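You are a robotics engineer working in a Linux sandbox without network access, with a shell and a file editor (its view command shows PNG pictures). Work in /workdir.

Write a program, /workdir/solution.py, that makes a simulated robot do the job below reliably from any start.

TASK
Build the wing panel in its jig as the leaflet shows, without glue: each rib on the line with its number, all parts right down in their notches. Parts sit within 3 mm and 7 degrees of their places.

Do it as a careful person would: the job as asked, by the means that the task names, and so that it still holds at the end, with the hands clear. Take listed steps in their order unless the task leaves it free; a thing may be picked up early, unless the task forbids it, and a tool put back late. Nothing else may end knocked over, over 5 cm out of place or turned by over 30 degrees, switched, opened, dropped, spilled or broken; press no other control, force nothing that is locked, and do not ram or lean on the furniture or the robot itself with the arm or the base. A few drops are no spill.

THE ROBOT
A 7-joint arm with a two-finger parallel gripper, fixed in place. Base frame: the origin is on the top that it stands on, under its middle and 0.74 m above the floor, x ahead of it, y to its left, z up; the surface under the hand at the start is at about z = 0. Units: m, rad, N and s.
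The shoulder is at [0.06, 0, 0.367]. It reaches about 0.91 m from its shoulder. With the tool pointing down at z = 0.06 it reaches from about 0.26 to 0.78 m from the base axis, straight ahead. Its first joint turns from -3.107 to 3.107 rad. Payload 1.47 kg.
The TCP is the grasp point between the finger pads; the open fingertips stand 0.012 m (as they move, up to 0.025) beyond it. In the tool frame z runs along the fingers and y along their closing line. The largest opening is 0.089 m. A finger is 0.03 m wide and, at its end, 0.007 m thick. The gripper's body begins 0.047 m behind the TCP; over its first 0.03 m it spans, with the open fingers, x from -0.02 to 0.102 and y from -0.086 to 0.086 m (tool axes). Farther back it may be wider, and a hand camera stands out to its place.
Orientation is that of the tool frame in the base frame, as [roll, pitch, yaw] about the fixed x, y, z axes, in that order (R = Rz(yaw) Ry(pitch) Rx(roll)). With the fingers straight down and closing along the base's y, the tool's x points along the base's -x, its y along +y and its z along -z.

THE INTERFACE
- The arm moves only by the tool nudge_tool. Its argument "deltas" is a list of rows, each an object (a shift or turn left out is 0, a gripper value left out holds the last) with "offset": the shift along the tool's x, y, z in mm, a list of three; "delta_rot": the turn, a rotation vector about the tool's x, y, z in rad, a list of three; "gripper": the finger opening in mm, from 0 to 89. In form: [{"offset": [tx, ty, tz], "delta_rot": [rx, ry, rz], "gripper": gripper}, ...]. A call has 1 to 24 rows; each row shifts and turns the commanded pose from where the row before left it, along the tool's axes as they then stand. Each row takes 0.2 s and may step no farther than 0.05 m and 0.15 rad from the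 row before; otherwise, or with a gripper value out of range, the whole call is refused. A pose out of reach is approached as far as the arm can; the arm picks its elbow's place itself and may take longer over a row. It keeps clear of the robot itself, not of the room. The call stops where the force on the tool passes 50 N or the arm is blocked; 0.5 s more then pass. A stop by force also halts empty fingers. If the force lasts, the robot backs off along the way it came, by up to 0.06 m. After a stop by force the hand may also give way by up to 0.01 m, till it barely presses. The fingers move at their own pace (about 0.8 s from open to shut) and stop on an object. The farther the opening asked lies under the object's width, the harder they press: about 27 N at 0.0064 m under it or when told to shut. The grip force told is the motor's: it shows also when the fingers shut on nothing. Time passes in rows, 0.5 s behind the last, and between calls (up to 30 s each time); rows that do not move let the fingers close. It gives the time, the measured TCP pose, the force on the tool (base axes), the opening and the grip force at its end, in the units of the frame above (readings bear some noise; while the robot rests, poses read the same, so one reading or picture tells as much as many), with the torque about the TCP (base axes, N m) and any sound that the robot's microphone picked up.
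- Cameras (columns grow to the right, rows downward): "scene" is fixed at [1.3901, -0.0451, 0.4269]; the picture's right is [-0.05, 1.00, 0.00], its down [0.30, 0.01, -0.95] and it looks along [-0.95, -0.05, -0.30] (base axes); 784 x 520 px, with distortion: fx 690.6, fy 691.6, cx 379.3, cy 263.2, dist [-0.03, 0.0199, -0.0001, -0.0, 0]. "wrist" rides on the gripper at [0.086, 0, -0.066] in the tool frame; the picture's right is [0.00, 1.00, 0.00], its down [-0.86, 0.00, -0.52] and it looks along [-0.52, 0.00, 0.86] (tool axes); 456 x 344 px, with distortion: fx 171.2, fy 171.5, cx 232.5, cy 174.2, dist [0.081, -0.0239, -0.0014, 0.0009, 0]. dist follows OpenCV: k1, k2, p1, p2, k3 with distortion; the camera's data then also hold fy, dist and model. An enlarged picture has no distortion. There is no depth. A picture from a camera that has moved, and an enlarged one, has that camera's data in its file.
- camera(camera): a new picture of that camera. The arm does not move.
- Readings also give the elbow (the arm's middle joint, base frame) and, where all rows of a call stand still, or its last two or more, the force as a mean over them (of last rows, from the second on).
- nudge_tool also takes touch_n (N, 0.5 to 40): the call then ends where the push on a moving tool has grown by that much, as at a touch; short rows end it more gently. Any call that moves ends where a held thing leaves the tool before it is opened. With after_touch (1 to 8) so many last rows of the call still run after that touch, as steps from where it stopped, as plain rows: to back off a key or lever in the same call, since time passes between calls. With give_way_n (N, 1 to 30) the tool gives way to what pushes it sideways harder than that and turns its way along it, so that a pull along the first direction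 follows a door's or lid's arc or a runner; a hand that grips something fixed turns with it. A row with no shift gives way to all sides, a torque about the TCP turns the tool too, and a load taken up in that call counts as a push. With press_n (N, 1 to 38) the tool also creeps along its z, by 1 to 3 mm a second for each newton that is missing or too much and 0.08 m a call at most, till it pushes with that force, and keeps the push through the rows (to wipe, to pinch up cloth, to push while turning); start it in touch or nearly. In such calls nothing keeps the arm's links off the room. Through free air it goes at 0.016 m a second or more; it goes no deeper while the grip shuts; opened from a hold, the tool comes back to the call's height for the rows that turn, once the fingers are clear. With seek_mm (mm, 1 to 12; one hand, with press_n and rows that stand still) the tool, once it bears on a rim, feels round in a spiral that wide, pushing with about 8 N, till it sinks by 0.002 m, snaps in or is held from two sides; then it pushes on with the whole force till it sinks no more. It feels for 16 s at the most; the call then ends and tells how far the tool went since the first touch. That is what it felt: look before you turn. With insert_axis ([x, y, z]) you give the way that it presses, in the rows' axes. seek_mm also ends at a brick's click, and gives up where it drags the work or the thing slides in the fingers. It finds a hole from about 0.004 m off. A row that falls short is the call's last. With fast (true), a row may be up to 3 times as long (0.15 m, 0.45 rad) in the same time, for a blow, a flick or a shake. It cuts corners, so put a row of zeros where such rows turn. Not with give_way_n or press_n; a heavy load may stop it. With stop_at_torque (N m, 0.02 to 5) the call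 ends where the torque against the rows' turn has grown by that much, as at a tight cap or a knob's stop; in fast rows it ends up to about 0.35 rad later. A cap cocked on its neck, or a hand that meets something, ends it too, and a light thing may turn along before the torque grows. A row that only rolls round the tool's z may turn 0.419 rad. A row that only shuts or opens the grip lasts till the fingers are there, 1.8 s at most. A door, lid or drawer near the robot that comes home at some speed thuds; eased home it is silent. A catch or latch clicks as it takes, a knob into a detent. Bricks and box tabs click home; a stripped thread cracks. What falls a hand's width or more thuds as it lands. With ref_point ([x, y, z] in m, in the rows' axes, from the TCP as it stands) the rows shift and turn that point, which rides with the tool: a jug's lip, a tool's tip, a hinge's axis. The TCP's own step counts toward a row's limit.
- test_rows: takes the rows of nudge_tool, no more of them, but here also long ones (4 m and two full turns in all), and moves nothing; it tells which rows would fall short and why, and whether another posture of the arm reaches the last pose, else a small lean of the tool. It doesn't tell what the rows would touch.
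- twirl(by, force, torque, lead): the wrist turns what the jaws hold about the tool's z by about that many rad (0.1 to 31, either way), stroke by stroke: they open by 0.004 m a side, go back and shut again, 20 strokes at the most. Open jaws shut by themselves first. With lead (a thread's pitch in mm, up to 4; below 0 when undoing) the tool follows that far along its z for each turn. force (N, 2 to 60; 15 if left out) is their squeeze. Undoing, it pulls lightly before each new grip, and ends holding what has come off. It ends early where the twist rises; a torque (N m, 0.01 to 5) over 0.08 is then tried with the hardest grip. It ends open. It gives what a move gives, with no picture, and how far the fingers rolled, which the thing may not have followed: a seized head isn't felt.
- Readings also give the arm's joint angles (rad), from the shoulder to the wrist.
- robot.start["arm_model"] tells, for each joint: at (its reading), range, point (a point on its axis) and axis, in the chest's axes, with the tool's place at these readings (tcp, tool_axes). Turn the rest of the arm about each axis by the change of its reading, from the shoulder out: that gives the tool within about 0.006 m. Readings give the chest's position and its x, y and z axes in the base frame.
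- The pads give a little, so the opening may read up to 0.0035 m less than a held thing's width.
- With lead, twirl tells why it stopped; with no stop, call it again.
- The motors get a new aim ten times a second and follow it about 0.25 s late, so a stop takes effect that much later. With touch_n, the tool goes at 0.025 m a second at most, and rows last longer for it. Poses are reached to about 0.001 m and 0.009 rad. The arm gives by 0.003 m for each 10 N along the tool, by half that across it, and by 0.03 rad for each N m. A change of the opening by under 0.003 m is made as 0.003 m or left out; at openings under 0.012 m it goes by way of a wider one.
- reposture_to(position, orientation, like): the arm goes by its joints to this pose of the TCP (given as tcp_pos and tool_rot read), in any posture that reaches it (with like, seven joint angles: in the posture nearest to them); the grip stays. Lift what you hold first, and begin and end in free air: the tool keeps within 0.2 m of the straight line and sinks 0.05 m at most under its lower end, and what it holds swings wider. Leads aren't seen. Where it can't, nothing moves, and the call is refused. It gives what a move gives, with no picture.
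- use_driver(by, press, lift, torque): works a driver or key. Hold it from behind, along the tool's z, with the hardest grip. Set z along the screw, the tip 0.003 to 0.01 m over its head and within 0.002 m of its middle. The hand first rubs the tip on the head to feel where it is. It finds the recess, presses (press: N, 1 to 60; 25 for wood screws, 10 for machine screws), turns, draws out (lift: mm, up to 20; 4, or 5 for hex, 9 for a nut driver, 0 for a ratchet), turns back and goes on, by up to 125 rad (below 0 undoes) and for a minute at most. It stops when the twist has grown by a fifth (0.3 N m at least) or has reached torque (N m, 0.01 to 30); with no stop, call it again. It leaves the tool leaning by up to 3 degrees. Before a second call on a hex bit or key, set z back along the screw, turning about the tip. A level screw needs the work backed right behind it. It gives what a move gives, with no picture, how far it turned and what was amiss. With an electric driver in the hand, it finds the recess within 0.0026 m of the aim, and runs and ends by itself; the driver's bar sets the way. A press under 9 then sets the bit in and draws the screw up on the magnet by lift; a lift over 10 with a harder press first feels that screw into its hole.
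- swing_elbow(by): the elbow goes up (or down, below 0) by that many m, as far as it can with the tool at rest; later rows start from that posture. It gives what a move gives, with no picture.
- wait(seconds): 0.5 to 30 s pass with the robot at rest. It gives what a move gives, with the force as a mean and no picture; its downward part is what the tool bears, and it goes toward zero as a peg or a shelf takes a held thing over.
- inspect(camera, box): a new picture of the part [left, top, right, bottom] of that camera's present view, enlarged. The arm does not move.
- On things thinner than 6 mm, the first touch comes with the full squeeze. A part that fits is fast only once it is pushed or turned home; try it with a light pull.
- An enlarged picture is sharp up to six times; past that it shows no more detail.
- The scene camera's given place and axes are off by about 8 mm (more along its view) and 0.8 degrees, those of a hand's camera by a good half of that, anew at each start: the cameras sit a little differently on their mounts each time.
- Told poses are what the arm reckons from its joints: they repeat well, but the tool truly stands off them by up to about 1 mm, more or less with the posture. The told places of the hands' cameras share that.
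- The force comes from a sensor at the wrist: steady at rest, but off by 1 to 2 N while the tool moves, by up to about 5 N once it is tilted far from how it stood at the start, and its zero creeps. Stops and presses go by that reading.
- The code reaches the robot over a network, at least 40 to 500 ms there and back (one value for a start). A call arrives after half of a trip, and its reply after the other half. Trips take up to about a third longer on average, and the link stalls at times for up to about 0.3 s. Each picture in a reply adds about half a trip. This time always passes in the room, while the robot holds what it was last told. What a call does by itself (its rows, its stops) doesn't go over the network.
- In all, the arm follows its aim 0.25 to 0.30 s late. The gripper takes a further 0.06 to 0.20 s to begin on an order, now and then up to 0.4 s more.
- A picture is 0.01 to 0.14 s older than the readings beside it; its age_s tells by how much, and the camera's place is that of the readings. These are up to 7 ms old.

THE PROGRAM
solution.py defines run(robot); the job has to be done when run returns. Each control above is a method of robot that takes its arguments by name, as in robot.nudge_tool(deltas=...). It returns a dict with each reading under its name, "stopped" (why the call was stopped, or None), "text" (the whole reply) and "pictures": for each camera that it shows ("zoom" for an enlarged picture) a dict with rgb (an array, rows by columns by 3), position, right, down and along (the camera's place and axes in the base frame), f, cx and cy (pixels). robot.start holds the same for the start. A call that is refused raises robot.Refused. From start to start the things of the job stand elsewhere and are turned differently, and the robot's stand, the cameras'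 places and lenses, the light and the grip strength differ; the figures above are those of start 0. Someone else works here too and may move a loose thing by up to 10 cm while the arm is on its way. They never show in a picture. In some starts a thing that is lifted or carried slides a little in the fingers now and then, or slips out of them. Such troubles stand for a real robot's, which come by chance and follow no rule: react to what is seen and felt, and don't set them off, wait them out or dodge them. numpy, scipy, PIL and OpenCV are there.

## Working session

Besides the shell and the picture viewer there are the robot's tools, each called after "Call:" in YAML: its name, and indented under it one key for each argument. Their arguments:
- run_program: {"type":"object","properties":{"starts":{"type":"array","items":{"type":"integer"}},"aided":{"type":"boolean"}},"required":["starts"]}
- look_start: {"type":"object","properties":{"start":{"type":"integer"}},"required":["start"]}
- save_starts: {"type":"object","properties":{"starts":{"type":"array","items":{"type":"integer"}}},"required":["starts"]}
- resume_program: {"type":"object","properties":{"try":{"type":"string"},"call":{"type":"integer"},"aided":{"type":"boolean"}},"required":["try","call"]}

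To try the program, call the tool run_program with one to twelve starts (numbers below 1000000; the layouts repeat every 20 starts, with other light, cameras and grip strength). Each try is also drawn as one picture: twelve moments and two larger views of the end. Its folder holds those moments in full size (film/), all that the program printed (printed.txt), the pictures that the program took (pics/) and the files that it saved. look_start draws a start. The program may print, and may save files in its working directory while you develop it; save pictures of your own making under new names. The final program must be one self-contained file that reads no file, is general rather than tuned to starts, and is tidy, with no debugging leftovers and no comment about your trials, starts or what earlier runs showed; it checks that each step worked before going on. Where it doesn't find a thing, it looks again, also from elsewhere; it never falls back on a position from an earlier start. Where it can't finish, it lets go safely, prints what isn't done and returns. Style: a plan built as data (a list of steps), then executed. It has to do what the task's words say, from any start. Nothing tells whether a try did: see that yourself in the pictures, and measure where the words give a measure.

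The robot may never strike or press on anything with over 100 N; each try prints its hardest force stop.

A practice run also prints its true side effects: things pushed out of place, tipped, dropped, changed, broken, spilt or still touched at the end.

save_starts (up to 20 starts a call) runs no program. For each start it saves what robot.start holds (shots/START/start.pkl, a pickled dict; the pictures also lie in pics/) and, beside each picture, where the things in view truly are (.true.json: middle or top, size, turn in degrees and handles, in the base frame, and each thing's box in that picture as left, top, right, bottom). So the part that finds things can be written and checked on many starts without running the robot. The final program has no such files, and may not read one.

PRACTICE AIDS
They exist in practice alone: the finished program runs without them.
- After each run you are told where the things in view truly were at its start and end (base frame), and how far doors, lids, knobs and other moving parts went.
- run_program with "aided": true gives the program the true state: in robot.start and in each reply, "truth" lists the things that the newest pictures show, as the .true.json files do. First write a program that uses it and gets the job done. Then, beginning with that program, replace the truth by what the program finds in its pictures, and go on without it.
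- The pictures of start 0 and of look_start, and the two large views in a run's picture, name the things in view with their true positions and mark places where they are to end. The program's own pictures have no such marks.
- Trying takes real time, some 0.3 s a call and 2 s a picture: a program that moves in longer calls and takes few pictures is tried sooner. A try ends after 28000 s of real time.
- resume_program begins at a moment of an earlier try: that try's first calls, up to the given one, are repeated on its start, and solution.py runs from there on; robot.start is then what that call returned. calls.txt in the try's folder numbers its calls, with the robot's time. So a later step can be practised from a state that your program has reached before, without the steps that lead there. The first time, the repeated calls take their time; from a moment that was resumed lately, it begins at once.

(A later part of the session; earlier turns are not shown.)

```bash
cd /workdir && wc -l src/*.py && cat src/g_build.py
```

```text
  256 src/a_geom.py
  261 src/b_vision.py
  168 src/c_arm.py
   28 src/d_cal.py
   32 src/dev_collect.py
   28 src/dev_drop.py
   47 src/dev_log.py
  150 src/e_find.py
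  250 src/f_bench.py
  607 src/g_build.py
 1827 total


# ---------------------------------------------------------------- handling parts

SPARE = 14 * MM             # how much wider than a part the fingers open
HOVER = 0.04                # over a part or its seat
CARRYING_HEIGHT = 0.09      # of the TCP
STRIP_HOVER = 0.03          # strips, which roll and bounce if they fall, are kept lower:
STRIP_CLEARANCE = 0.044     # their lowest corner just clears the ribs
ROLLING_PLACE = frame((0, 71 * MM, 0), (0, 0, SWEEP))      # on the plan, between the blocks
ROLLING_LEAN = 0.73
ROLLING_STROKE = ((11, 0), (23, 0), (35, 5), (37, 20))      # onward and up, in mm
RIB_GRIP = -25 * MM         # behind the spar notches
PITCHES = np.arange(-3, 4) * 0.15
HOLDER_MIDDLE = -8 * MM
TOLERANCE = 3 * MM
UPRIGHT = np.cos(0.35)
IN_HAND = [MM, 0.5 * MM, 5 * MM, 0.005, 0.1, 0.005]        # how a held part may have slid


def hover_of(part):
    return HOVER if part.is_rib else STRIP_HOVER


def section_of(part, axes, place):
    """The bounds, in the axes, of the piece of the part that the pads cover at a place along it."""
    points = carry(inverse(axes) @ part.pose, part.shape.points)
    section = points[np.abs(points[:, 0] - place) < 15 * MM]
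    return section.min(0), section.max(0)


class Grasp:
    """A pose of the tool astride a part, which stands upright in the given axes.

    The pads meet it at a place along it, with the fingertips so far above its underside.
    """

    def __init__(self, part, axes, above, place, way, pitch, lean):
        low, high = section_of(part, axes, place)
        self.width = round(high[1] - low[1], 4)
        turned = frame(turn=(lean, 0, 0)) @ pointing_down((0, 0, 0), way) @ frame(turn=(0, pitch, 0))
        pads = carry(turned, (0, 0, fingertip_depth(self.width) - 8 * MM))
        lowest = carry(turned, hand(self.width + SPARE).corners)[:, 2].min()
        middle = (place - pads[0], (low[1] + high[1]) / 2 - pads[1], low[2] + above - lowest)
        self.tool = axes @ frame(middle) @ turned
        upward = (axes @ frame(turn=(lean, 0, 0)))[:3, 2]
        self.hover = leaned_into_reach(frame(upward * hover_of(part)) @ self.tool)
        tips = box((-7 * MM, 7 * MM), (-self.width / 2, self.width / 2), [fingertip_depth(self.width)])
        heights = carry(frame(middle) @ turned, tips)[:, 2].reshape(2, 2)
        self.depth = high[2] - heights.min(0).max()     # how far down its sides both pads reach
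        self.rise = high[2] - low[2] - above            # of the part over the lowest fingertip
        self.lowest = carry(axes, (*middle[:2], low[2] + above))


def twist(pose, way):
    """How far the hand's last joint is turned when the hand is lined up with the pose."""
    return abs(wrapped(heading_of(pose) + way - bearing_of(pose[:3, 3])))


def easier_way(pose):
    return min((0, np.pi), key=functools.partial(twist, pose))


def fingertips_at(axes, place):
    """The tool's pose with the shut fingertips at a place in the axes, lined up with them."""
    return raised(axes @ pointing_down(place, easier_way(axes)), fingertip_depth(0))


def plainest_first(poses, best_place, places, pitches, leans):
    """All options (place, way, pitch, lean) for a grasp that serves at each of the poses."""
    twists = {way: max(twist(pose, way) for pose in poses) for way in (0, np.pi)}

    def cost(option):
        place, way, pitch, lean = option
        return (60 * abs(place - best_place) + 0.3 * twists[way] + 5 * (twists[way] > 2.9)
                + abs(pitch) + 10 * abs(lean))

    return sorted(itertools.product(places, twists, pitches, leans), key=cost)


def seating_options(part, seat):
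    """Yields options (above, place, way, pitch, lean), the best first. A hand that leans far
    twists a rib in its slot, so a shallow grasp comes before that."""
    if part.is_rib:
        middle, places, pitches = RIB_GRIP, RIB_GRIP + np.arange(-10, 11) * 4 * MM, PITCHES
        kinds = ((4 * MM, 5), (13 * MM, 0), (4 * MM, 14))
    else:
        middle, places, pitches, kinds = 0, np.arange(-40, 41) * 3 * MM, [0], ((2 * MM, 0),)
    for above, steps in kinds:
        leans = np.arange(-steps, steps + 1) * 0.02
        for option in plainest_first((part.pose, seat), middle, places, pitches, leans):
            yield above, *option


def squared_up(part, held):
    """The part's pose in the tool's frame once the pads lie flat on its sides."""
    pads = np.array([0, 0, fingertip_depth(part.width) - 8 * MM])
    side = held[:3, 1] * np.sign(held[1, 1])
    turned = frame(pads, np.cross(side, (0, 1, 0))) @ frame(-pads) @ held
    return frame((0, -carry(turned, part.middle)[1], 0)) @ turned


def between_pads(part, held):
    """Whether a part with this pose in the tool's frame is still in the fingers' grip."""
    x, _, z = carry(held, part.shape.points).T
    return np.any((np.abs(x) < 10 * MM) & (z < fingertip_depth(part.width) - 1.5 * MM))


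def levelled(part):
    """Level axes at a part, with x along it."""
    return frame(part.pose[:3, 3], (0, 0, heading_of(part.pose)))


def roll_of(part):
    """By how much a part is rolled about its length; upside down counts as a positive roll."""
    return wrapped(np.arctan2(part.pose[2, 1], part.pose[2, 2]) - np.pi / 4) + np.pi / 4


def resting(part, pose, height):
    """The pose, raised or lowered until the part's lowest corner is at that height."""
    return raised(pose, height - carry(pose, part.shape.corners)[:, 2].min())


def balance_point(part):
    """The place along a part of its centre of mass."""
    volumes = [ConvexHull(solid).volume for solid in part.shape.solids]
    return np.average([solid[:, 0].mean() for solid in part.shape.solids], weights=volumes)


def ways_to_drag(part, jig):
    """Yields level axes with y away from the jig, a place along the part, and shifts in mm.

    A rib beside its holder is drawn lengthwise, where the holder is low. Otherwise the part is
    drawn aside and back a little, which leaves room on both of its sides.
    """
    axes = levelled(part)
    if axes[:3, 1] @ (axes - jig)[:3, 3] < 0:
        axes = half_turned(axes)
    ends = carry(inverse(axes), sorted(ends_of(part, part.pose), key=jig[:3, 1].dot))[:, 0]
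    if part.is_rib and part.home is not None and abs(axes[:3, 0] @ part.home[:3, 0]) > 0.9:
        forward = np.sign(ends[0])
        place = carry(inverse(axes) @ part.home, (HOLDER_MIDDLE, 0, 0))[0] - 18 * MM * forward
        if min(ends) < place < max(ends):
            yield axes, place, [(36 * forward, 0, 0)]
    for place in [RIB_GRIP * axes[:3, 0] @ part.pose[:3, 0]] if part.is_rib else 0.8 * ends:
        yield axes, place, [(0, 30, 0), (0, 20, 0)]


class Builder:
    """Takes parts from where they lie and sets them into the jig."""

    def __init__(self, robot):
        self.arm = Arm(robot)
        self.parts = kit()
        self.bench = Bench(self.arm, self.parts)
        self.in_hand = None         # the part in the fingers,
        self.held = None            # its pose in the tool's frame,
        self.taken_from = None      # and its pose before it was taken
        self.bad_grasps = []
        self.built = 0              # how many of the parts have been seated so far

    def can_work_at(self, part, tool, width, spare=SPARE):
        """Whether the arm gets there, with the fingers, open or shut, clear of all but the part."""
        if not (in_reach(tool) and in_reach(raised(tool, HOVER))) or any(
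                np.linalg.norm((tool - bad)[:3, 3]) < 13 * MM for bad in self.bad_grasps):
            return False
        bench, back = self.bench, inverse(tool)
        points = np.vstack([carry(back @ pose, shape.points)
                            for shape, pose in bench.known(but=part) + [(BLOCKS, bench.jig)]])
        points = points[np.linalg.norm(points, axis=1) < 0.09]
        return not any(hand(opening).holds(points, 0.8 * MM).any()
                       for opening in (width, width + spare))

    def seating_grasp(self, part):
        """The plainest grasp that serves both for taking the part and for seating it, or None."""
        seat = self.bench.seat_of(part)
        for option in seating_options(part, seat):
            grasp = Grasp(part, part.pose, *option)
            if grasp.depth > 5 * MM and self.can_work_at(part, grasp.tool, grasp.width):
                held = squared_up(part, inverse(grasp.tool) @ part.pose)
                if self.can_work_at(part, seat @ inverse(held), grasp.width):
                    log('  grasp', np.round(option, 3))
                    return grasp
        return None

    def tipping_grasp(self, part):
        """A grasp on the edges of a rib that lies flat, at its balance point, or None."""
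        if not part.is_rib or abs(part.pose[2, 1]) < 0.995:
            return None
        axes = levelled(part)
        way = 0 if part.pose[:3, 2] @ axes[:3, 1] > 0 else np.pi
        grasp = Grasp(part, axes, 0, balance_point(part), way, 0, 0)
        usable = twist(axes, way) < 2.9 and self.can_work_at(part, grasp.tool, grasp.width)
        return grasp if usable else None

    def rolling_grasp(self, part):
        """A shallow grasp on an edge strip that does not lie on its underside, or None."""
        if part.is_rib or part.is_spar or abs(roll_of(part)) < 0.7:
            return None
        axes = part.pose @ frame(turn=(-roll_of(part), 0, 0))
        places = np.arange(-10, 11) * 4 * MM
        for option in plainest_first((axes, self.rolling_pose(part, 0)), 0, places, [0], [0]):
            grasp = Grasp(part, axes, 7.6 * MM, *option)
            if self.can_work_at(part, grasp.tool, grasp.width):
                return grasp
        return None

    def rolling_pose(self, part, lean):
        """A pose on the plan for such a strip, in which a lean to the front brings its top up."""
        jig, roll = self.bench.jig, roll_of(part)
        pose = (jig @ ROLLING_PLACE @ frame(turn=(lean, 0, 0)) @ frame(turn=(0, 0, np.pi * (roll > 0)))
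                @ frame(turn=(roll, 0, 0)) @ frame(-part.middle))
        return resting(part, pose, jig[2, 3])

    def any_grasp(self, part):
        """The plainest grasp from above on a part that may lie in any way, or None."""
        axes = levelled(part)
        places = np.arange(part.low[0] + 8 * MM, part.high[0] - 8 * MM, 5 * MM) * np.hypot(*part.pose[:2, 0])
        options = plainest_first([axes], balance_point(part), places, PITCHES, np.arange(-5, 6) * 0.04)
        for above in np.array([-5, 0, 2, 5, 10, 14, 18]) * MM if part.is_rib else [0.3 * part.high[2]]:
            for option in options:
                grasp = Grasp(part, axes, above - abs(option[3]) * 0.04, *option)
                if (grasp.depth > 2 * MM and self.bench.height_of(grasp.lowest) > -2 * MM
                        and self.can_work_at(part, grasp.tool, grasp.width)):
                    log('  any grasp', above, np.round(option, 3))
                    return grasp
        return None

    def approach(self, part, grasp):
        """Brings the open fingers over the part, and makes sure that it is still there."""
        arm = self.arm
        arm.travel(grasp.hover, CARRYING_HEIGHT, opening=grasp.width + SPARE)
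        shot = arm.shoot(arm.wrist, room_round(part, part.pose))
        seen, edges = fit([shot], [part.shape], part.pose, [3 * MM] * 3 + [0.003, 0.003, 0.02],
                          (3, 1.5, 1), self.bench.known(but=part))
        log('  hover', round(agreement(edges), 2), np.round(step_between(part.pose, seen) / MM, 1))
        if agreement(edges) < 0.6 or apart(part, seen, part.pose) > 3 * MM:
            raise Trouble(f'the {part.name} is no longer where it was')

    def take(self, part, grasp, fallen=False):
        """Takes the part up. Beside a fallen part the fingers feel their way down to whatever
        it lies on."""
        arm = self.arm
        self.approach(part, grasp)
        idle = arm.weigh()
        if fallen:
            arm.go(raised(grasp.tool, grasp.rise + 8 * MM))
            astride = arm.press_down(raised(grasp.tool, MM), 3) < grasp.depth - 2.5 * MM
            arm.follow([raised(arm.aim, MM)])
        else:
            astride = arm.follow([grasp.tool], touch_n=8)
        if not astride:
            self.bad_grasps.append(grasp.tool)
            raise Trouble(f'the fingers met something on their way to the {part.name}')
        arm.grip(0)
        log('  shut', arm.opening, np.round(step_between(grasp.tool, arm.at) / MM, 1), arm.force)
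        self.in_hand, self.held, self.taken_from = part, inverse(arm.at) @ part.pose, part.pose
        part.home = part.pose if part.home is None else part.home
        part.pose, part.done = None, False
        if not self.holds() or (not fallen and abs(arm.opening - part.width) > 3 * MM):
            self.bad_grasps.append(grasp.tool)
            self.let_go(self.taken_from)
            raise Trouble(f'the fingers did not close on the {part.name}')
        if not fallen:
            self.held = squared_up(part, self.held)
        gripped = arm.aim
        if not arm.follow([grasp.hover], stride=0.008):
            raise Trouble(arm.stopped)
        load = idle - arm.weigh()
        log('  load', round(load, 2))
        if load > 0.8:
            self.bad_grasps.append(grasp.tool)
            arm.follow([gripped], touch_n=8)
            self.let_go(self.taken_from)
            raise Trouble(f'something else comes up with the {part.name}')

    def holds(self):
        return self.in_hand is not None and self.arm.opening > SHUT

    def carry_to(self, tool):
        """Carries what is held to a pose of the tool; a long strip is turned in the open."""
        arm, part, height = self.arm, self.in_hand, CARRYING_HEIGHT
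        if not part.is_rib:
            height = resting(part, arm.aim @ self.held, STRIP_CLEARANCE).dot(inverse(self.held))[2, 3]
            if abs(wrapped(heading_of(tool) - heading_of(arm.aim))) > 0.5:
                open_space = (*carry(self.bench.jig, (0, -0.1, 0))[:2], height)
                for turned in (arm.aim, tool):
                    arm.travel(pointing_down(open_space, heading_of(turned)), height)
        arm.travel(tool, height)
        if not self.holds():
            raise Trouble(f'the {part.name} has slipped out of the fingers')

    def carry_over(self, pose):
        """Carries what is held until it hovers over the pose."""
        self.carry_to(raised(pose @ inverse(self.held), hover_of(self.in_hand)))

    def lower(self, pose, firm):
        """Lowers the held part to the pose, pressing no harder than firm; tells if it got there."""
        put = pose @ inverse(self.held)
        self.arm.go(raised(put, hover_of(self.in_hand)))
        return self.arm.press_down(put, firm) < 3 * MM

    def let_go(self, pose=None):
        """Opens the fingers and draws them up from the part, which should be at the pose."""
        arm, part = self.arm, self.in_hand
        arm.grip(arm.opening + SPARE)
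        part.pose, part.left_at, self.in_hand = pose, arm.at[:3, 3], None
        arm.go(arm.lifted_to(arm.aim[2, 3] + HOVER))

    def lay_down(self, pose):
        self.carry_over(pose)
        self.lower(pose, 4)
        self.let_go(pose)

    def look_in_hand(self, wary):
        """Takes the cameras' word for how the part is held; if wary, only where it has plainly slid."""
        arm, bench, part = self.arm, self.bench, self.in_hand
        shots = [arm.shoot(arm.wrist, carry(arm.at, box((0, 0.11), (-0.02, 0.02), (0.005,)))),
                 *bench.from_afar(room_round(part, arm.at @ self.held, 0.03))]
        pads = frame((0, 0, fingertip_depth(part.width) - 4 * MM))
        best, seen = 0.65 if wary else 0.55, self.held
        for tilt, slide in itertools.product((0, -0.12, 0.12, -0.3, 0.3), (0, 6, 12, 18)):
            guess = pads @ frame((0, 0, slide * MM), (0, tilt, 0)) @ inverse(pads) @ self.held
            for reaches in ((1.5, 1, 1), (3, 1.5, 1, 1), (6, 4, 2.5, 1.5, 1, 1)):
                pose, edges = fit(shots, [part.shape], arm.at @ guess, IN_HAND, reaches, bench.known())
                held = squared_up(part, inverse(arm.at) @ pose)
                merit = agreement(edges, inner=1) - 4 * apart(part, held, self.held)
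                if merit > best and between_pads(part, held):
                    best, seen = merit, held
            if best > 0.7:
                break
        log('  in hand', round(best, 2), tilt, slide, np.round(step_between(self.held, seen) / MM, 1))
        if not wary or apart(part, seen, self.held) > 4.5 * MM:
            self.held = seen

    def seat(self, part, grasp):
        """Takes the part to its seat, presses it lightly home and lets go."""
        seat = self.bench.seat_of(part)
        self.take(part, grasp)
        for wary in (True, False, False):
            self.carry_over(seat)
            self.look_in_hand(wary)
            if self.lower(seat, 13):
                self.let_go(seat)
                return
            log('  JAM')
        self.lay_down(self.taken_from)
        self.look_over()
        raise Trouble(f'the {part.name} met something on its way down')

    def laying_place(self, part):
        """Level axes on a free surface for a part that lies awkwardly."""
        bench = self.bench
        if not part.is_rib and not any(other.done for other in self.parts[2:]):
            spot = bench.jig @ ROLLING_PLACE
        elif not part.is_rib and part.home is not None:
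            spot = part.home
        else:
            spot = bench.clear_spot(part)
        if not part.is_rib and spot[:3, 0] @ part.pose[:3, 0] < 0:
            spot = half_turned(spot)
        return spot @ frame((-part.middle[0], 0, 0))

    def fetch(self, part, grasp):
        """Lays a part that lies awkwardly where there is room round it."""
        spot = self.laying_place(part)
        pose = resting(part, spot @ inverse(levelled(part)) @ part.pose, spot[2, 3])
        self.take(part, grasp, fallen=True)
        self.lay_down(pose)

    def way_out(self, part, axes):
        """How far a strip has to go along x of the axes for the fingers to get at its end, or None."""
        grasp = Grasp(part, axes, 0.3 * part.high[2], part.high[0] - 9 * MM, easier_way(axes), 0, 0)
        for far in np.arange(10, 80, 2) * MM:
            if all(self.can_work_at(part, frame(shift * axes[:3, 0]) @ grasp.tool, grasp.width)
                   for shift in (far - 3 * MM, far + 3 * MM)):
                return far
        return None

    def pushing_stroke(self, part):
        """Poses in which the shut fingertips push a hemmed-in strip along its length, until one
        end stands free of its neighbours; or None."""
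        both_ways = [] if part.is_rib else [levelled(part), half_turned(levelled(part))]
        ways_out = [(far, axes) for axes in both_ways if (far := self.way_out(part, axes))]
        for far, axes in sorted(ways_out, key=lambda way_out: way_out[0]):
            low, high = section_of(part, axes, -HALF_SPAN * MM)
            for height, aside in itertools.product(np.arange(low[2] + 2 * MM, high[2] - 2 * MM, MM),
                                                   np.array([0, 2, -2, 4, -4, 6, -6]) * MM):
                tips = (low[0] - 15 * MM, (low[1] + high[1]) / 2 + aside, height)
                stroke = [fingertips_at(axes, tips + np.array([shift, 0, 0]))
                          for shift in np.linspace(-5 * MM, far, 4)]
                if all(self.can_work_at(part, tool, 0, spare=0) for tool in stroke):
                    log('  push', np.round(tips, 3), far)
                    return stroke
        return None

    def push_out(self, part, stroke):
        arm = self.arm
        arm.travel(raised(stroke[0], HOVER), CARRYING_HEIGHT, opening=0)
        if arm.follow(stroke, touch_n=5):
            way = (stroke[-1] - stroke[0])[:3, 3]
            part.pose = frame(way - 5 * MM * unit(way)) @ part.pose
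        else:
            self.bad_grasps.append(stroke[0])
        arm.go(arm.lifted_to(CARRYING_HEIGHT))

    def dragging_stroke(self, part):
        """Poses in which the shut fingertips, pressed on a part that lies on the bench, draw it out
        of the gap beside the board; or None."""
        if carry(part.pose, part.shape.corners)[:, 2].min() > 3 * MM:
            return None
        for axes, place, shifts in ways_to_drag(part, self.bench.jig):
            low, high = section_of(part, axes, place)
            for inner in max((high[1] - low[1]) / 2, 9 * MM) + np.array([0, 2, 4]) * MM:
                stroke = [fingertips_at(axes, np.array([place, low[1] + inner, high[2]]) + shift)
                          for shift in np.array([(0, 0, 0), *shifts]) * MM]
                if all(self.can_work_at(part, tool, 0, spare=0) for tool in (stroke[0], stroke[-1])):
                    log('  drag', place, shifts)
                    return stroke
        return None

    def drag_out(self, part, stroke):
        arm = self.arm
        arm.travel(raised(stroke[0], HOVER), CARRYING_HEIGHT, opening=0)
        idle = arm.weigh()
        arm.go(raised(stroke[0], 1.5 * MM))
        for _ in range(15):
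            if arm.force[2] - idle < 2:
                arm.follow([raised(arm.aim, -0.3 * MM)])
        arm.follow([tool @ inverse(stroke[0]) @ arm.aim for tool in stroke[1:]], stride=0.003, touch_n=10)
        part.pose, part.left_at = None, arm.at[:3, 3]
        arm.follow([arm.lifted_to(CARRYING_HEIGHT)])
        arm.aim = arm.at

    def roll_over(self, part, grasp):
        """Rolls an edge strip by a quarter turn. It is leaned onto one corner and drawn along the
        plan; on the way the fingers open a little, and the upper one pushes it over that corner."""
        arm, onward = self.arm, -(self.bench.jig @ ROLLING_PLACE)[:3, 1]
        level, leaned = (self.rolling_pose(part, lean) for lean in (0, ROLLING_LEAN))
        self.take(part, grasp, fallen=True)
        self.carry_over(level)
        self.lower(leaned, 3)
        stroke = [frame((far * onward + (0, 0, high)) * MM) @ arm.aim for far, high in ROLLING_STROKE]
        arm.follow(stroke, arm.opening + 3.5 * MM, opening_row=2)
        self.let_go()

    def stand_up(self, part, grasp):
        """Stands a flat rib up. Held by its edges with the hand turned just past level, it tips
        onto the lower pad as the fingers open, and they then close on its faces."""
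        arm, spot = self.arm, self.bench.clear_spot(part)
        self.take(part, grasp, fallen=True)
        self.carry_to(pointing_down(TIPPING_PLACE, 0))
        for angle in np.radians(np.arange(101, 110, 2)):
            arm.go(pointing_down(TIPPING_PLACE, 0) @ frame(turn=(angle, 0, 0)))
            arm.grip(arm.opening + 4 * MM)
            arm.grip(0)
            log('  tipped', np.degrees(angle), arm.opening)
            if arm.opening < 8 * MM:
                break
        put = pointing_down(spot[:3, 3] + (0, 0, fingertip_depth(part.width)), heading_of(spot))
        arm.go(pointing_down(TIPPING_PLACE, 0), raised(put, HOVER), raised(put, 0.015))
        arm.press_down(put, 3)
        arm.follow([raised(arm.aim, MM)])
        arm.grip(arm.opening + 8 * MM)      # it drops the last bit, and is set straight again
        arm.grip(0)
        self.let_go()

    def is_seated(self, part):
        seat = self.bench.seat_of(part)
        if part.is_spar and part.pose[:3, 0] @ seat[:3, 0] < 0:
            part.pose = half_turned(part.pose)
        log('  misfit', round(apart(part, part.pose, seat) / MM, 1))
        return apart(part, part.pose, seat) < TOLERANCE

    def install(self, part):
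        """Looks at the part and brings it a step nearer to its seat, until it sits there."""
        log(part.name)
        for _ in range(6):
            self.bench.locate(part)
            part.done = self.is_seated(part)
            if part.done:
                self.built = max(self.built, self.parts.index(part) + 1)
                self.bad_grasps.clear()
                return
            log('  roll', round(np.degrees(roll_of(part))), np.round(carry(inverse(self.bench.jig) @ part.pose, part.middle) / MM))
            self.uncover(part)
            if part.pose[2, 2] > UPRIGHT and (grasp := self.seating_grasp(part)):
                self.seat(part, grasp)
            elif grasp := self.tipping_grasp(part):
                self.stand_up(part, grasp)
            elif grasp := self.rolling_grasp(part):
                self.roll_over(part, grasp)
            elif grasp := self.any_grasp(part):
                self.fetch(part, grasp)
            elif stroke := self.dragging_stroke(part):
                self.drag_out(part, stroke)
            elif stroke := self.pushing_stroke(part):
                self.push_out(part, stroke)
            else:
                self.make_room(part)
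        raise Trouble(f'the {part.name} does not come to sit right')

    def take_away(self, part, place):
        """Takes an upright part to a place where one of its kind has lain before."""
        self.bench.locate(part)
        if not (grasp := self.seating_grasp(part)):
            raise Trouble(f'the fingers cannot get at the {part.name}')
        if place[:3, 0] @ part.pose[:3, 0] < 0 and not part.is_rib:
            place = half_turned(place)
        self.take(part, grasp)
        self.lay_down(place)

    def uncover(self, part):
        """Takes off the parts that were built over this one."""
        for later in self.parts[:max(self.parts.index(part), 2):-1]:
            if later.done and not (later.is_rib and part.is_rib):
                self.take_away(later, later.home)

    def make_room(self, part):
        """Clears away the closest neighbour of a part that cannot be grasped. A loose rib is seated
        ahead of its turn, a seated one goes back to its holder, and a loose strip goes to the
        place that the part has left."""
        def gap(other):
            return distance.cdist(*(carry(p.pose, p.shape.points) for p in (part, other))).min()

        neighbours = [other for other in self.parts if other is not part and other.pose is not None
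                      and other.is_rib == part.is_rib and (other.is_rib or not other.done)]
        for other in sorted(neighbours, key=gap):
            if gap(other) < 0.035 and other.pose[2, 2] > UPRIGHT and self.seating_grasp(other):
                log('  room', other.name)
                if other.is_rib and not other.done:
                    return self.install(other)
                if (place := other.home if other.is_rib else part.home) is not None:
                    return self.take_away(other, place)
        raise Trouble(f'the fingers cannot get at the {part.name}')

    def look_over(self):
        """Checks that the parts that have been seated still sit right, and seats them again if not."""
        bench, shots = self.bench, []
        for line in (-0.02, 0.07):
            shots += bench.close_ups(carry(bench.jig, [(-0.165, line, 0.01), (0.165, line, 0.01)]), 0.055)
        shots += bench.from_afar(carry(bench.jig, RIM.corners))
        for part in self.parts:
            if part.done:
                pose, edges = fit(shots, [part.shape], part.pose, LOOSE, (3, 1.5, 1, 1), bench.known(but=part))
                log('  over', part.name, round(agreement(edges), 2), round(agreement(edges, 1), 2), round(apart(part, pose, bench.seat_of(part)) / MM, 1))
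                part.done = agreement(edges) > 0.5 and apart(part, pose, bench.seat_of(part)) < TOLERANCE + MM
        for part in self.parts[:self.built]:
            if not part.done:
                self.install(part)

    def clear_hand(self):
        """Puts back what is still held, or else sets it down where it is; lifts the hand clear."""
        arm = self.arm
        if self.holds():
            with contextlib.suppress(Trouble):
                self.lay_down(self.taken_from)
        with contextlib.suppress(Trouble):
            if self.holds():
                arm.follow([raised(arm.aim, 0.03 - arm.aim[2, 3])], stride=0.005, touch_n=4)
                self.let_go()
            if self.in_hand:
                self.in_hand.left_at, self.in_hand = arm.at[:3, 3], None
            arm.go(arm.lifted_to(LOOKING_HEIGHT))


# ---------------------------------------------------------------- the plan

TRIES = 8


def make_plan(builder):
    """The steps of the job, as pairs of a name and an action."""
    plan = [('find the jig', builder.bench.find_jig), ('measure the jig', builder.bench.measure_jig)]
    stages = {'strips': builder.parts[:3], 'ribs': builder.parts[3:-1], 'panel': builder.parts[-1:]}
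    for stage, parts in stages.items():
        plan += [(f'seat the {part.name}', functools.partial(builder.install, part)) for part in parts]
        plan.append((f'look the {stage} over', builder.look_over))
    return plan


def carry_out(builder, name, action):
    """Tries a step a few times, and tells whether it is done."""
    for _ in range(TRIES):
        try:
            action()
            return True
        except Trouble as trouble:
            log('TROUBLE', trouble)
            print(f'Trying to {name}: {trouble}.')
            builder.clear_hand()
    return False


def execute(builder, plan):
    while plan and carry_out(builder, *plan[0]):
        plan.pop(0)
    builder.clear_hand()
    if plan:
        print('Not done:', '; '.join(name for name, _ in plan) + '.')
    else:
        print('The wing panel is built.')


def run(robot):
    builder = Builder(robot)
    execute(builder, make_plan(builder))
```

```bash
cd /workdir && cat src/a_geom.py src/c_arm.py
```

```text
"""Builds the wing panel in its jig.

Lengths are in metres, save the drawings of the jig and the parts, which are in
millimetres. Poses are 4 x 4 matrices. The jig's frame lies on the plan, in the
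middle of the spar's line: x runs from rib 1 to rib 8, y toward the trailing
edge, z up. Every part has x along its length and z = 0 at its underside.
"""
import contextlib
import functools
import itertools

import cv2
import numpy as np
from scipy import ndimage
from scipy.spatial import ConvexHull, distance
from scipy.spatial.transform import Rotation

MM = 0.001


# ---------------------------------------------------------------- poses

def frame(position=(0, 0, 0), turn=(0, 0, 0)):
    """The pose with this position and this rotation vector."""
    pose = np.eye(4)
    pose[:3, :3] = Rotation.from_rotvec(turn).as_matrix()
    pose[:3, 3] = position
    return pose


def inverse(pose):
    return np.linalg.inv(pose)


def carry(pose, points):
    """Points given in a pose's frame, in the frame that the pose is given in."""
    return np.asarray(points, float) @ pose[:3, :3].T + pose[:3, 3]


def step_between(start, end):
    """Shift and rotation vector from one pose to another, in the first one's axes."""
    step = inverse(start) @ end
    return np.r_[step[:3, 3], Rotation.from_matrix(step[:3, :3]).as_rotvec()]


def stepped(pose, step):
    return pose @ frame(step[:3], step[3:])


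def raised(pose, height):
    return frame((0, 0, height)) @ pose


def half_turned(pose):
    return pose @ frame(turn=(0, 0, np.pi))


def heading_of(pose):
    return np.arctan2(pose[1, 0], pose[0, 0])


def wrapped(angle):
    return (angle + np.pi) % (2 * np.pi) - np.pi


def unit(vectors):
    return vectors / np.maximum(np.linalg.norm(vectors, axis=-1, keepdims=True), 1e-12)


def pointing_down(position, heading):
    """The tool's pose with the fingers straight down and its x along the heading."""
    return frame(position, (0, 0, heading)) @ frame(turn=(np.pi, 0, 0))


# ---------------------------------------------------------------- shapes

class Shape:
    """A union of convex solids, each given by its corners in millimetres."""

    def __init__(self, solids, colour=None):
        self.colour = colour
        self.solids = [np.asarray(corners, float) * MM for corners in solids]
        self.corners = np.vstack(self.solids)
        hulls = [ConvexHull(corners) for corners in self.solids]
        faces = [np.unique(hull.equations.round(7), axis=0) for hull in hulls]
        most = max(map(len, faces))
        self.planes = np.array([np.resize(planes, (most, 4)) for planes in faces])
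        if colour:
            self.sample_edges(hulls)

    def sample_edges(self, hulls):
        """Points along the outer edges, with each one's direction and two face normals."""
        samples = []
        for hull in hulls:
            for i, neighbours in enumerate(hull.neighbors):
                for j in neighbours[neighbours > i]:
                    normals = hull.equations[[i, j], :3]
                    if normals[0] @ normals[1] > 0.9999:
                        continue
                    a, b = hull.points[np.intersect1d(hull.simplices[i], hull.simplices[j])]
                    length = np.linalg.norm(b - a)
                    if length < 2.5 * MM:
                        continue
                    count = int(max(2.2 * np.sqrt(length / MM), length / (5 * MM)))
                    for share in (np.arange(count) + 1) / (count + 1):
                        samples.append((a + share * (b - a), (b - a) / length, *normals))
        samples = np.array(samples)
        exposed = np.ones(len(samples), bool)
        for own, other in ((2, 3), (3, 2)):
            normal = samples[:, own]
            inward = unit(normal * np.sum(normal * samples[:, other], 1, keepdims=True)
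                          - samples[:, other])
            exposed &= ~self.holds(samples[:, 0] + (0.2 * inward + 0.05 * normal) * MM)
        samples = samples[exposed]
        self.points, self.tangents, self.normals = samples[:, 0], samples[:, 1], samples[:, 2:]

    def heights(self, points):
        """How far each point lies outside each face of each solid."""
        return np.einsum('ni,spi->nsp', points, self.planes[..., :3]) + self.planes[..., 3]

    def holds(self, points, margin=0.0):
        return (self.heights(points).max(2) < margin).any(1)

    def cuts(self, pose, starts, ends):
        """Which of the segments pass through the shape at that pose."""
        first, last = (self.heights(carry(inverse(pose), points)) for points in (starts, ends))
        with np.errstate(divide='ignore', invalid='ignore'):
            share = first / (first - last)
        enter = np.where(last < first, share, 0).max(2)
        leave = np.where(last > first, share, 1).min(2)
        beside = ((first > 0) & (last > 0)).any(2)
        return ((enter < leave) & ~beside).any(1)


def box(xs, ys, zs):
    return list(itertools.product(xs, ys, zs))


# ---------------------------------------------------------------- the kit

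RIB_LINES = (np.arange(8) - 3.5) * 42
HALF_SPAN = 161
LEADING_LINE = -42.5
TRAILING_LINE = 94.7
SWEEP = np.arctan(-0.1396)
TOP_SPAR_HEIGHT = 17
PLAN_HEIGHT = 12 * MM
TEETH = list(zip(np.r_[-HALF_SPAN, RIB_LINES + 2.45], np.r_[RIB_LINES - 2.45, HALF_SPAN]))


def tooth(span, ys, tops):
    """The wood between two notches of an edge strip; its upper corners are eased."""
    return [corner for y, top in zip(ys, tops) for x, ease in zip(span, (1.5, -1.5))
            for corner in ((x, y, 0), (x, y, top - 1.5), (x + ease, y, top))]


def leading_edge():
    nose = [(-6.5, 0), (0.5, 0), (0.5, 14), (-2.5, 13), (-5.2, 11), (-6.5, 8)]
    body = [(x, y, z) for x in (-HALF_SPAN, HALF_SPAN) for y, z in nose]
    return Shape([body] + [tooth(span, (0.5, 6.5), (14, 14)) for span in TEETH], 'wood')


def trailing_edge():
    body = [(x, y, z) for x in (-HALF_SPAN, HALF_SPAN)
            for y, top in ((-0.5, 11), (6.5, 9.5)) for z in (0, top)]
    solids = [body] + [tooth(span, (-6.5, -0.5), (11, 11)) for span in TEETH]
    sweep_back = np.array([[1, 0, 0], [np.tan(SWEEP), 1, 0], [0, 0, 1]])
    to_own_axes = frame(turn=(0, 0, -SWEEP))[:3, :3] @ sweep_back
    return Shape([np.array(solid) @ to_own_axes.T for solid in solids], 'wood')


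def spar():
    return Shape([box((-HALF_SPAN, HALF_SPAN), (-4, 4), (0, 8))], 'wood')


def rib(number):
    """x runs from the spar notches toward the nose."""
    tail = -78.2 - (7 - number) * 5.86
    front = [(4.4, 1.3), (5.7, 0), (40.1, 0), (41.4, 1.3), (41.4, 13.5), (32.3, 18.8),
             (19.7, 23.4), (5.9, 25), (4.4, 23.5)]
    web = [(-4.4, 8.2), (4.4, 8.2), (4.4, 17), (-4.4, 17)]
    rear = [(-4.4, 1.3), (-5.7, 0), (tail + 1.3, 0), (tail, 1.3), (tail, 11.2),
            (tail * 2 / 3, 18.2), (tail * 0.3, 23.5), (-5.9, 25), (-4.4, 23.5)]
    return Shape([[(x, y, z) for x, z in outline for y in (-2, 2)]
                  for outline in (front, web, rear)], 'wood')


def jig_blocks():
    """The red blocks that hold the strips; the side toward the strip is eased."""
    def block(place, turn, half_length, width, height):
        section = [(0, 0), (width, 0), (width, height), (2, height), (0, height - 2)]
        corners = [(x, y, z) for x in (-half_length, half_length) for y, z in section]
        return carry(frame((*place, 0), (0, 0, turn)), corners)

    blocks = []
    for line, half, sweep in ((LEADING_LINE, 6.5, 0), (0, 4, 0), (TRAILING_LINE, 6.5, SWEEP)):
        for end in (-1, 1):
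            for side in (-1, 1):
                place = (126 * end, line + 126 * end * np.tan(sweep) + side * (half + 0.45))
                blocks.append(block(place, sweep + (side < 0) * np.pi, 7, 6, 5))
            place = (161.5 * end, line + 165 * end * np.tan(sweep))
            blocks.append(block(place, -end * np.pi / 2, half, 7, 6))
    return Shape(blocks, 'red')


BLOCKS = jig_blocks()
LINES = Shape([box((x - 1, x + 1), (-36, TRAILING_LINE - 6.5 + x * np.tan(SWEEP)), (-0.02, 0))
               for x in RIB_LINES], 'blue')
RIM = Shape([box(xs, ys, (-12, -0.1)) for xs, ys in (
    ((-185, 185), (-59, -52)), ((-185, 185), (127.5, 134)),
    ((-185, -178), (-59, 134)), ((178, 185), (-59, 134)))], 'wood')


def fingertip_depth(opening):
    """How far the fingertips stand beyond the TCP; they swing out as they close."""
    return np.sqrt(0.055 ** 2 - (opening / 2 - 0.009) ** 2) - 0.030


@functools.lru_cache(maxsize=32)
def hand(opening):
    """The gripper in the tool's frame."""
    pad, tip = opening / 2 / MM, fingertip_depth(opening) / MM
    solids = [box((-45, 45), (-65, 65), (-150, -47))]
    for side in (-1, 1):
        solids += [box((-15, 15), (side * pad, side * (pad + 7)), (tip - 8, tip)),
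                   box((-15, 15), (side * pad, side * (pad + 14)), (tip - 50, tip - 8)),
                   [(x, side * y, z) for x in (-18, 18) for y, z in
                    ((pad, tip - 42), (pad + 22, tip - 42), (pad + 54, -42), (0, -50))]]
    return Shape(solids)


class Part:
    """A part of the kit: its shape, its seat in the jig, and where it was last seen."""

    def __init__(self, name, shape, seat):
        self.name, self.shape, self.seat = name, shape, seat
        self.low, self.high = shape.corners.min(0), shape.corners.max(0)
        self.length = self.high[0] - self.low[0]
        self.middle = (self.low + self.high) / 2
        self.width = self.high[1] - self.low[1]
        self.is_rib, self.is_spar = 'rib' in name, 'spar' in name
        self.pose = None
        self.home = None            # its pose before it was first taken
        self.left_at = None         # where the hand last let go of it, or lost it
        self.done = False


def kit():
    """The parts, in the order in which the leaflet builds them."""
    spruce = spar()
    return [Part('leading edge', leading_edge(), frame((0, LEADING_LINE * MM, 0))),
            Part('lower spar', spruce, frame()),
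            Part('trailing edge', trailing_edge(), frame((0, TRAILING_LINE * MM, 0), (0, 0, SWEEP))),
            *(Part(f'rib {i + 1}', rib(i + 1), frame((x * MM, 0, 0), (0, 0, -np.pi / 2)))
              for i, x in enumerate(RIB_LINES)),
            Part('top spar', spruce, frame((0, 0, TOP_SPAR_HEIGHT * MM)))]


# ---------------------------------------------------------------- the arm

SHOULDER = np.array([0.06, 0, 0.367])
WRIST_OFFSET = (0.247, 0.076)       # of the wrist from the TCP: along the tool and across it
STRETCH = (0.185, 0.642)            # the usable distances from the shoulder to the wrist
SHUT = 1.5 * MM                     # the fingers hold nothing at a smaller opening
GIVE = (0.15 * MM, 0.3 * MM)        # of the arm for each newton: across the tool and along it


class Trouble(Exception):
    """Something did not go as planned; the step may be tried again."""


def in_reach(pose):
    arm = pose[:3, 3] - SHOULDER
    along = arm @ pose[:3, 2]
    across = np.sqrt(max(arm @ arm - along ** 2, 0))
    return STRETCH[0] <= np.hypot(along - WRIST_OFFSET[0], across - WRIST_OFFSET[1]) <= STRETCH[1]


def bearing_of(position):
    return np.arctan2(position[1] - SHOULDER[1], position[0] - SHOULDER[0])


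def leaned_into_reach(pose):
    """The pose, leaned toward or away from the robot as little as brings it into reach."""
    bearing = bearing_of(pose[:3, 3])
    axis = pose[:3, :3].T @ (np.sin(bearing), -np.cos(bearing), 0)
    for lean in sorted(np.arange(-60, 61) / 100, key=abs):
        if in_reach(pose @ frame(turn=axis * lean)):
            return pose @ frame(turn=axis * lean)
    return pose


def drawn_into_reach(pose):
    """The pose, shifted toward or away from the robot as little as brings it into easy reach."""
    bearing = bearing_of(pose[:3, 3])
    for shift in sorted(np.arange(-80, 81) / 200, key=abs):
        shifted = frame((shift * np.cos(bearing), shift * np.sin(bearing), 0)) @ pose
        if in_reach(shifted) and np.linalg.norm((shifted[:3, 3] - SHOULDER)[:2]) > 0.26:
            return shifted
    return pose


def way_between(start, end):
    """Poses along a straight line; the hand turns the way round that its last joint allows."""
    ends = []
    for pose in (start, end):
        bearing = bearing_of(pose[:3, 3])
        heading = bearing + wrapped(heading_of(pose) - bearing)
        lean = step_between(inverse(pose), inverse(pointing_down(pose[:3, 3], heading)))[3:]
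        ends.append(np.r_[pose[:3, 3], heading, lean])
    change = ends[1] - ends[0]
    count = int(max(np.linalg.norm(change[:3]) / 0.04, np.linalg.norm(change[3:]) / 0.13)) + 1
    stops = (ends[0] + change * i / count for i in range(1, count))
    return [leaned_into_reach(frame(stop[:3], stop[4:]) @ pointing_down((0, 0, 0), stop[3]))
            for stop in stops] + [end]


class Arm:
    """Moves the tool by poses, and takes pictures."""

    def __init__(self, robot):
        self.robot = robot
        self.note(robot.start)
        self.aim = self.at          # the pose that the next row starts from
        pictures = robot.start['pictures']
        self.wrist, self.scene = (Camera(name, pictures[name]) for name in ('wrist', 'scene'))
        self.wrist_on_tool = inverse(self.at) @ told_pose(pictures['wrist'])

    def call(self, control, **arguments):
        try:
            return getattr(self.robot, control)(**arguments)
        except self.robot.Refused as refusal:
            self.aim = self.at
            raise Trouble(str(refusal)) from refusal

    def note(self, reply):
        self.at = frame(reply['tcp_pos'], Rotation.from_euler('xyz', reply['tool_rot']).as_rotvec())
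        self.opening = reply['opening']
        self.force = np.array(reply['wrist_force'])
        self.joints = reply['joint angles']
        self.stopped = reply['stopped']

    def follow(self, poses, opening=None, stride=0.045, opening_row=0, **options):
        """Goes through the poses. Tells whether it got through without being stopped."""
        rows = []
        for pose in poses:
            step = step_between(self.aim, pose)
            count = int(max(np.linalg.norm(step[:3]) / stride, np.linalg.norm(step[3:]) / 0.145)) + 1
            for i in range(count):
                turned = Rotation.from_rotvec(step[3:] * i / count).inv().apply(step[:3])
                rows.append({'offset': (turned / count / MM).tolist(),
                             'delta_rot': (step[3:] / count).tolist()})
            self.aim = pose
        if opening is not None:
            rows[opening_row]['gripper'] = opening / MM
        for first in range(0, len(rows), 24):
            self.note(self.call('nudge_tool', deltas=rows[first:first + 24], **options))
            if self.stopped:
                self.aim = self.at
                return False
        return True

    def go(self, *poses, opening=None):
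        """Moves through free air, and makes sure that it has arrived."""
        for _ in range(3):
            stops = [self.aim, *poses]
            way = [pose for pair in zip(stops, stops[1:]) for pose in way_between(*pair)]
            if not self.follow(way, opening):
                raise Trouble(self.stopped)
            miss = step_between(self.at, self.aim)
            if np.linalg.norm(miss[:3]) < 2.5 * MM and np.linalg.norm(miss[3:]) < 0.02:
                return
            self.aim, poses = self.at, poses[-1:]
        raise Trouble('the arm did not get where it was sent')

    def lifted_to(self, height):
        """The present pose, or that above it at the height if that is higher."""
        return leaned_into_reach(raised(self.aim, max(height - self.aim[2, 3], 0)))

    def travel(self, pose, height, opening=None):
        """Goes up to at least that height, across, and down to the pose."""
        height = max(height, pose[2, 3])
        self.go(self.lifted_to(height), leaned_into_reach(raised(pose, height - pose[2, 3])), pose,
                opening=opening)

    def grip(self, opening):
        self.follow([self.aim], opening)

    def weigh(self):
        """The upward force on the tool at rest."""
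        self.note(self.call('wait', seconds=0.8))
        return self.force[2]

    def press_down(self, pose, firm):
        """Goes straight down until it bears lightly at the pose, or with the firm force before
        that, and yields to what guides it sideways. Tells by how much it has stayed too high."""
        idle, self.aim = self.force, self.at
        self.follow([raised(pose, self.at[2, 3] - pose[2, 3] - 3 * MM), raised(pose, MM)],
                    stride=0.003, touch_n=min(firm, 8))
        for _ in range(15):
            push, gap = self.force - idle, self.at[2, 3] - pose[2, 3]
            log('  ease', np.round((self.at - pose)[:3, 3] / MM, 1), np.round(push, 1))
            if push[2] > (3 if gap < MM else firm) or gap < -2.5 * MM or self.opening < SHUT:
                break
            self.follow([frame((*(push[:2] * GIVE[0]), -2 * MM)) @ self.aim], stride=0.0021)
        self.follow([raised(self.aim, max(push[2] - 1, 0) * GIVE[1])])
        return gap

    def raise_elbow(self, position, heading):
        """Goes to a pose in free air, in the plain posture with the elbow straight up."""
        bearing = bearing_of(position)
        like = [bearing, 0.3, 0, 2, 0, 1, wrapped(bearing - heading)]
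        self.note(self.call('reposture_to', position=list(position), like=like,
                            orientation=[np.pi, 0, heading]))
        self.aim = self.at

    def shoot(self, camera, points=None):
        """A picture of the given points, enlarged as far as they allow."""
        part = [0, 0, *camera.lens['rgb'].shape[1::-1]]
        if points is not None:
            told = self.at @ self.wrist_on_tool if camera is self.wrist else told_pose(camera.lens)
            part = camera.box_round(told, points)
        picture = self.call('inspect', camera=camera.name, box=part)['pictures']['zoom']
        return Shot(camera, picture, self.at, self.opening)
```

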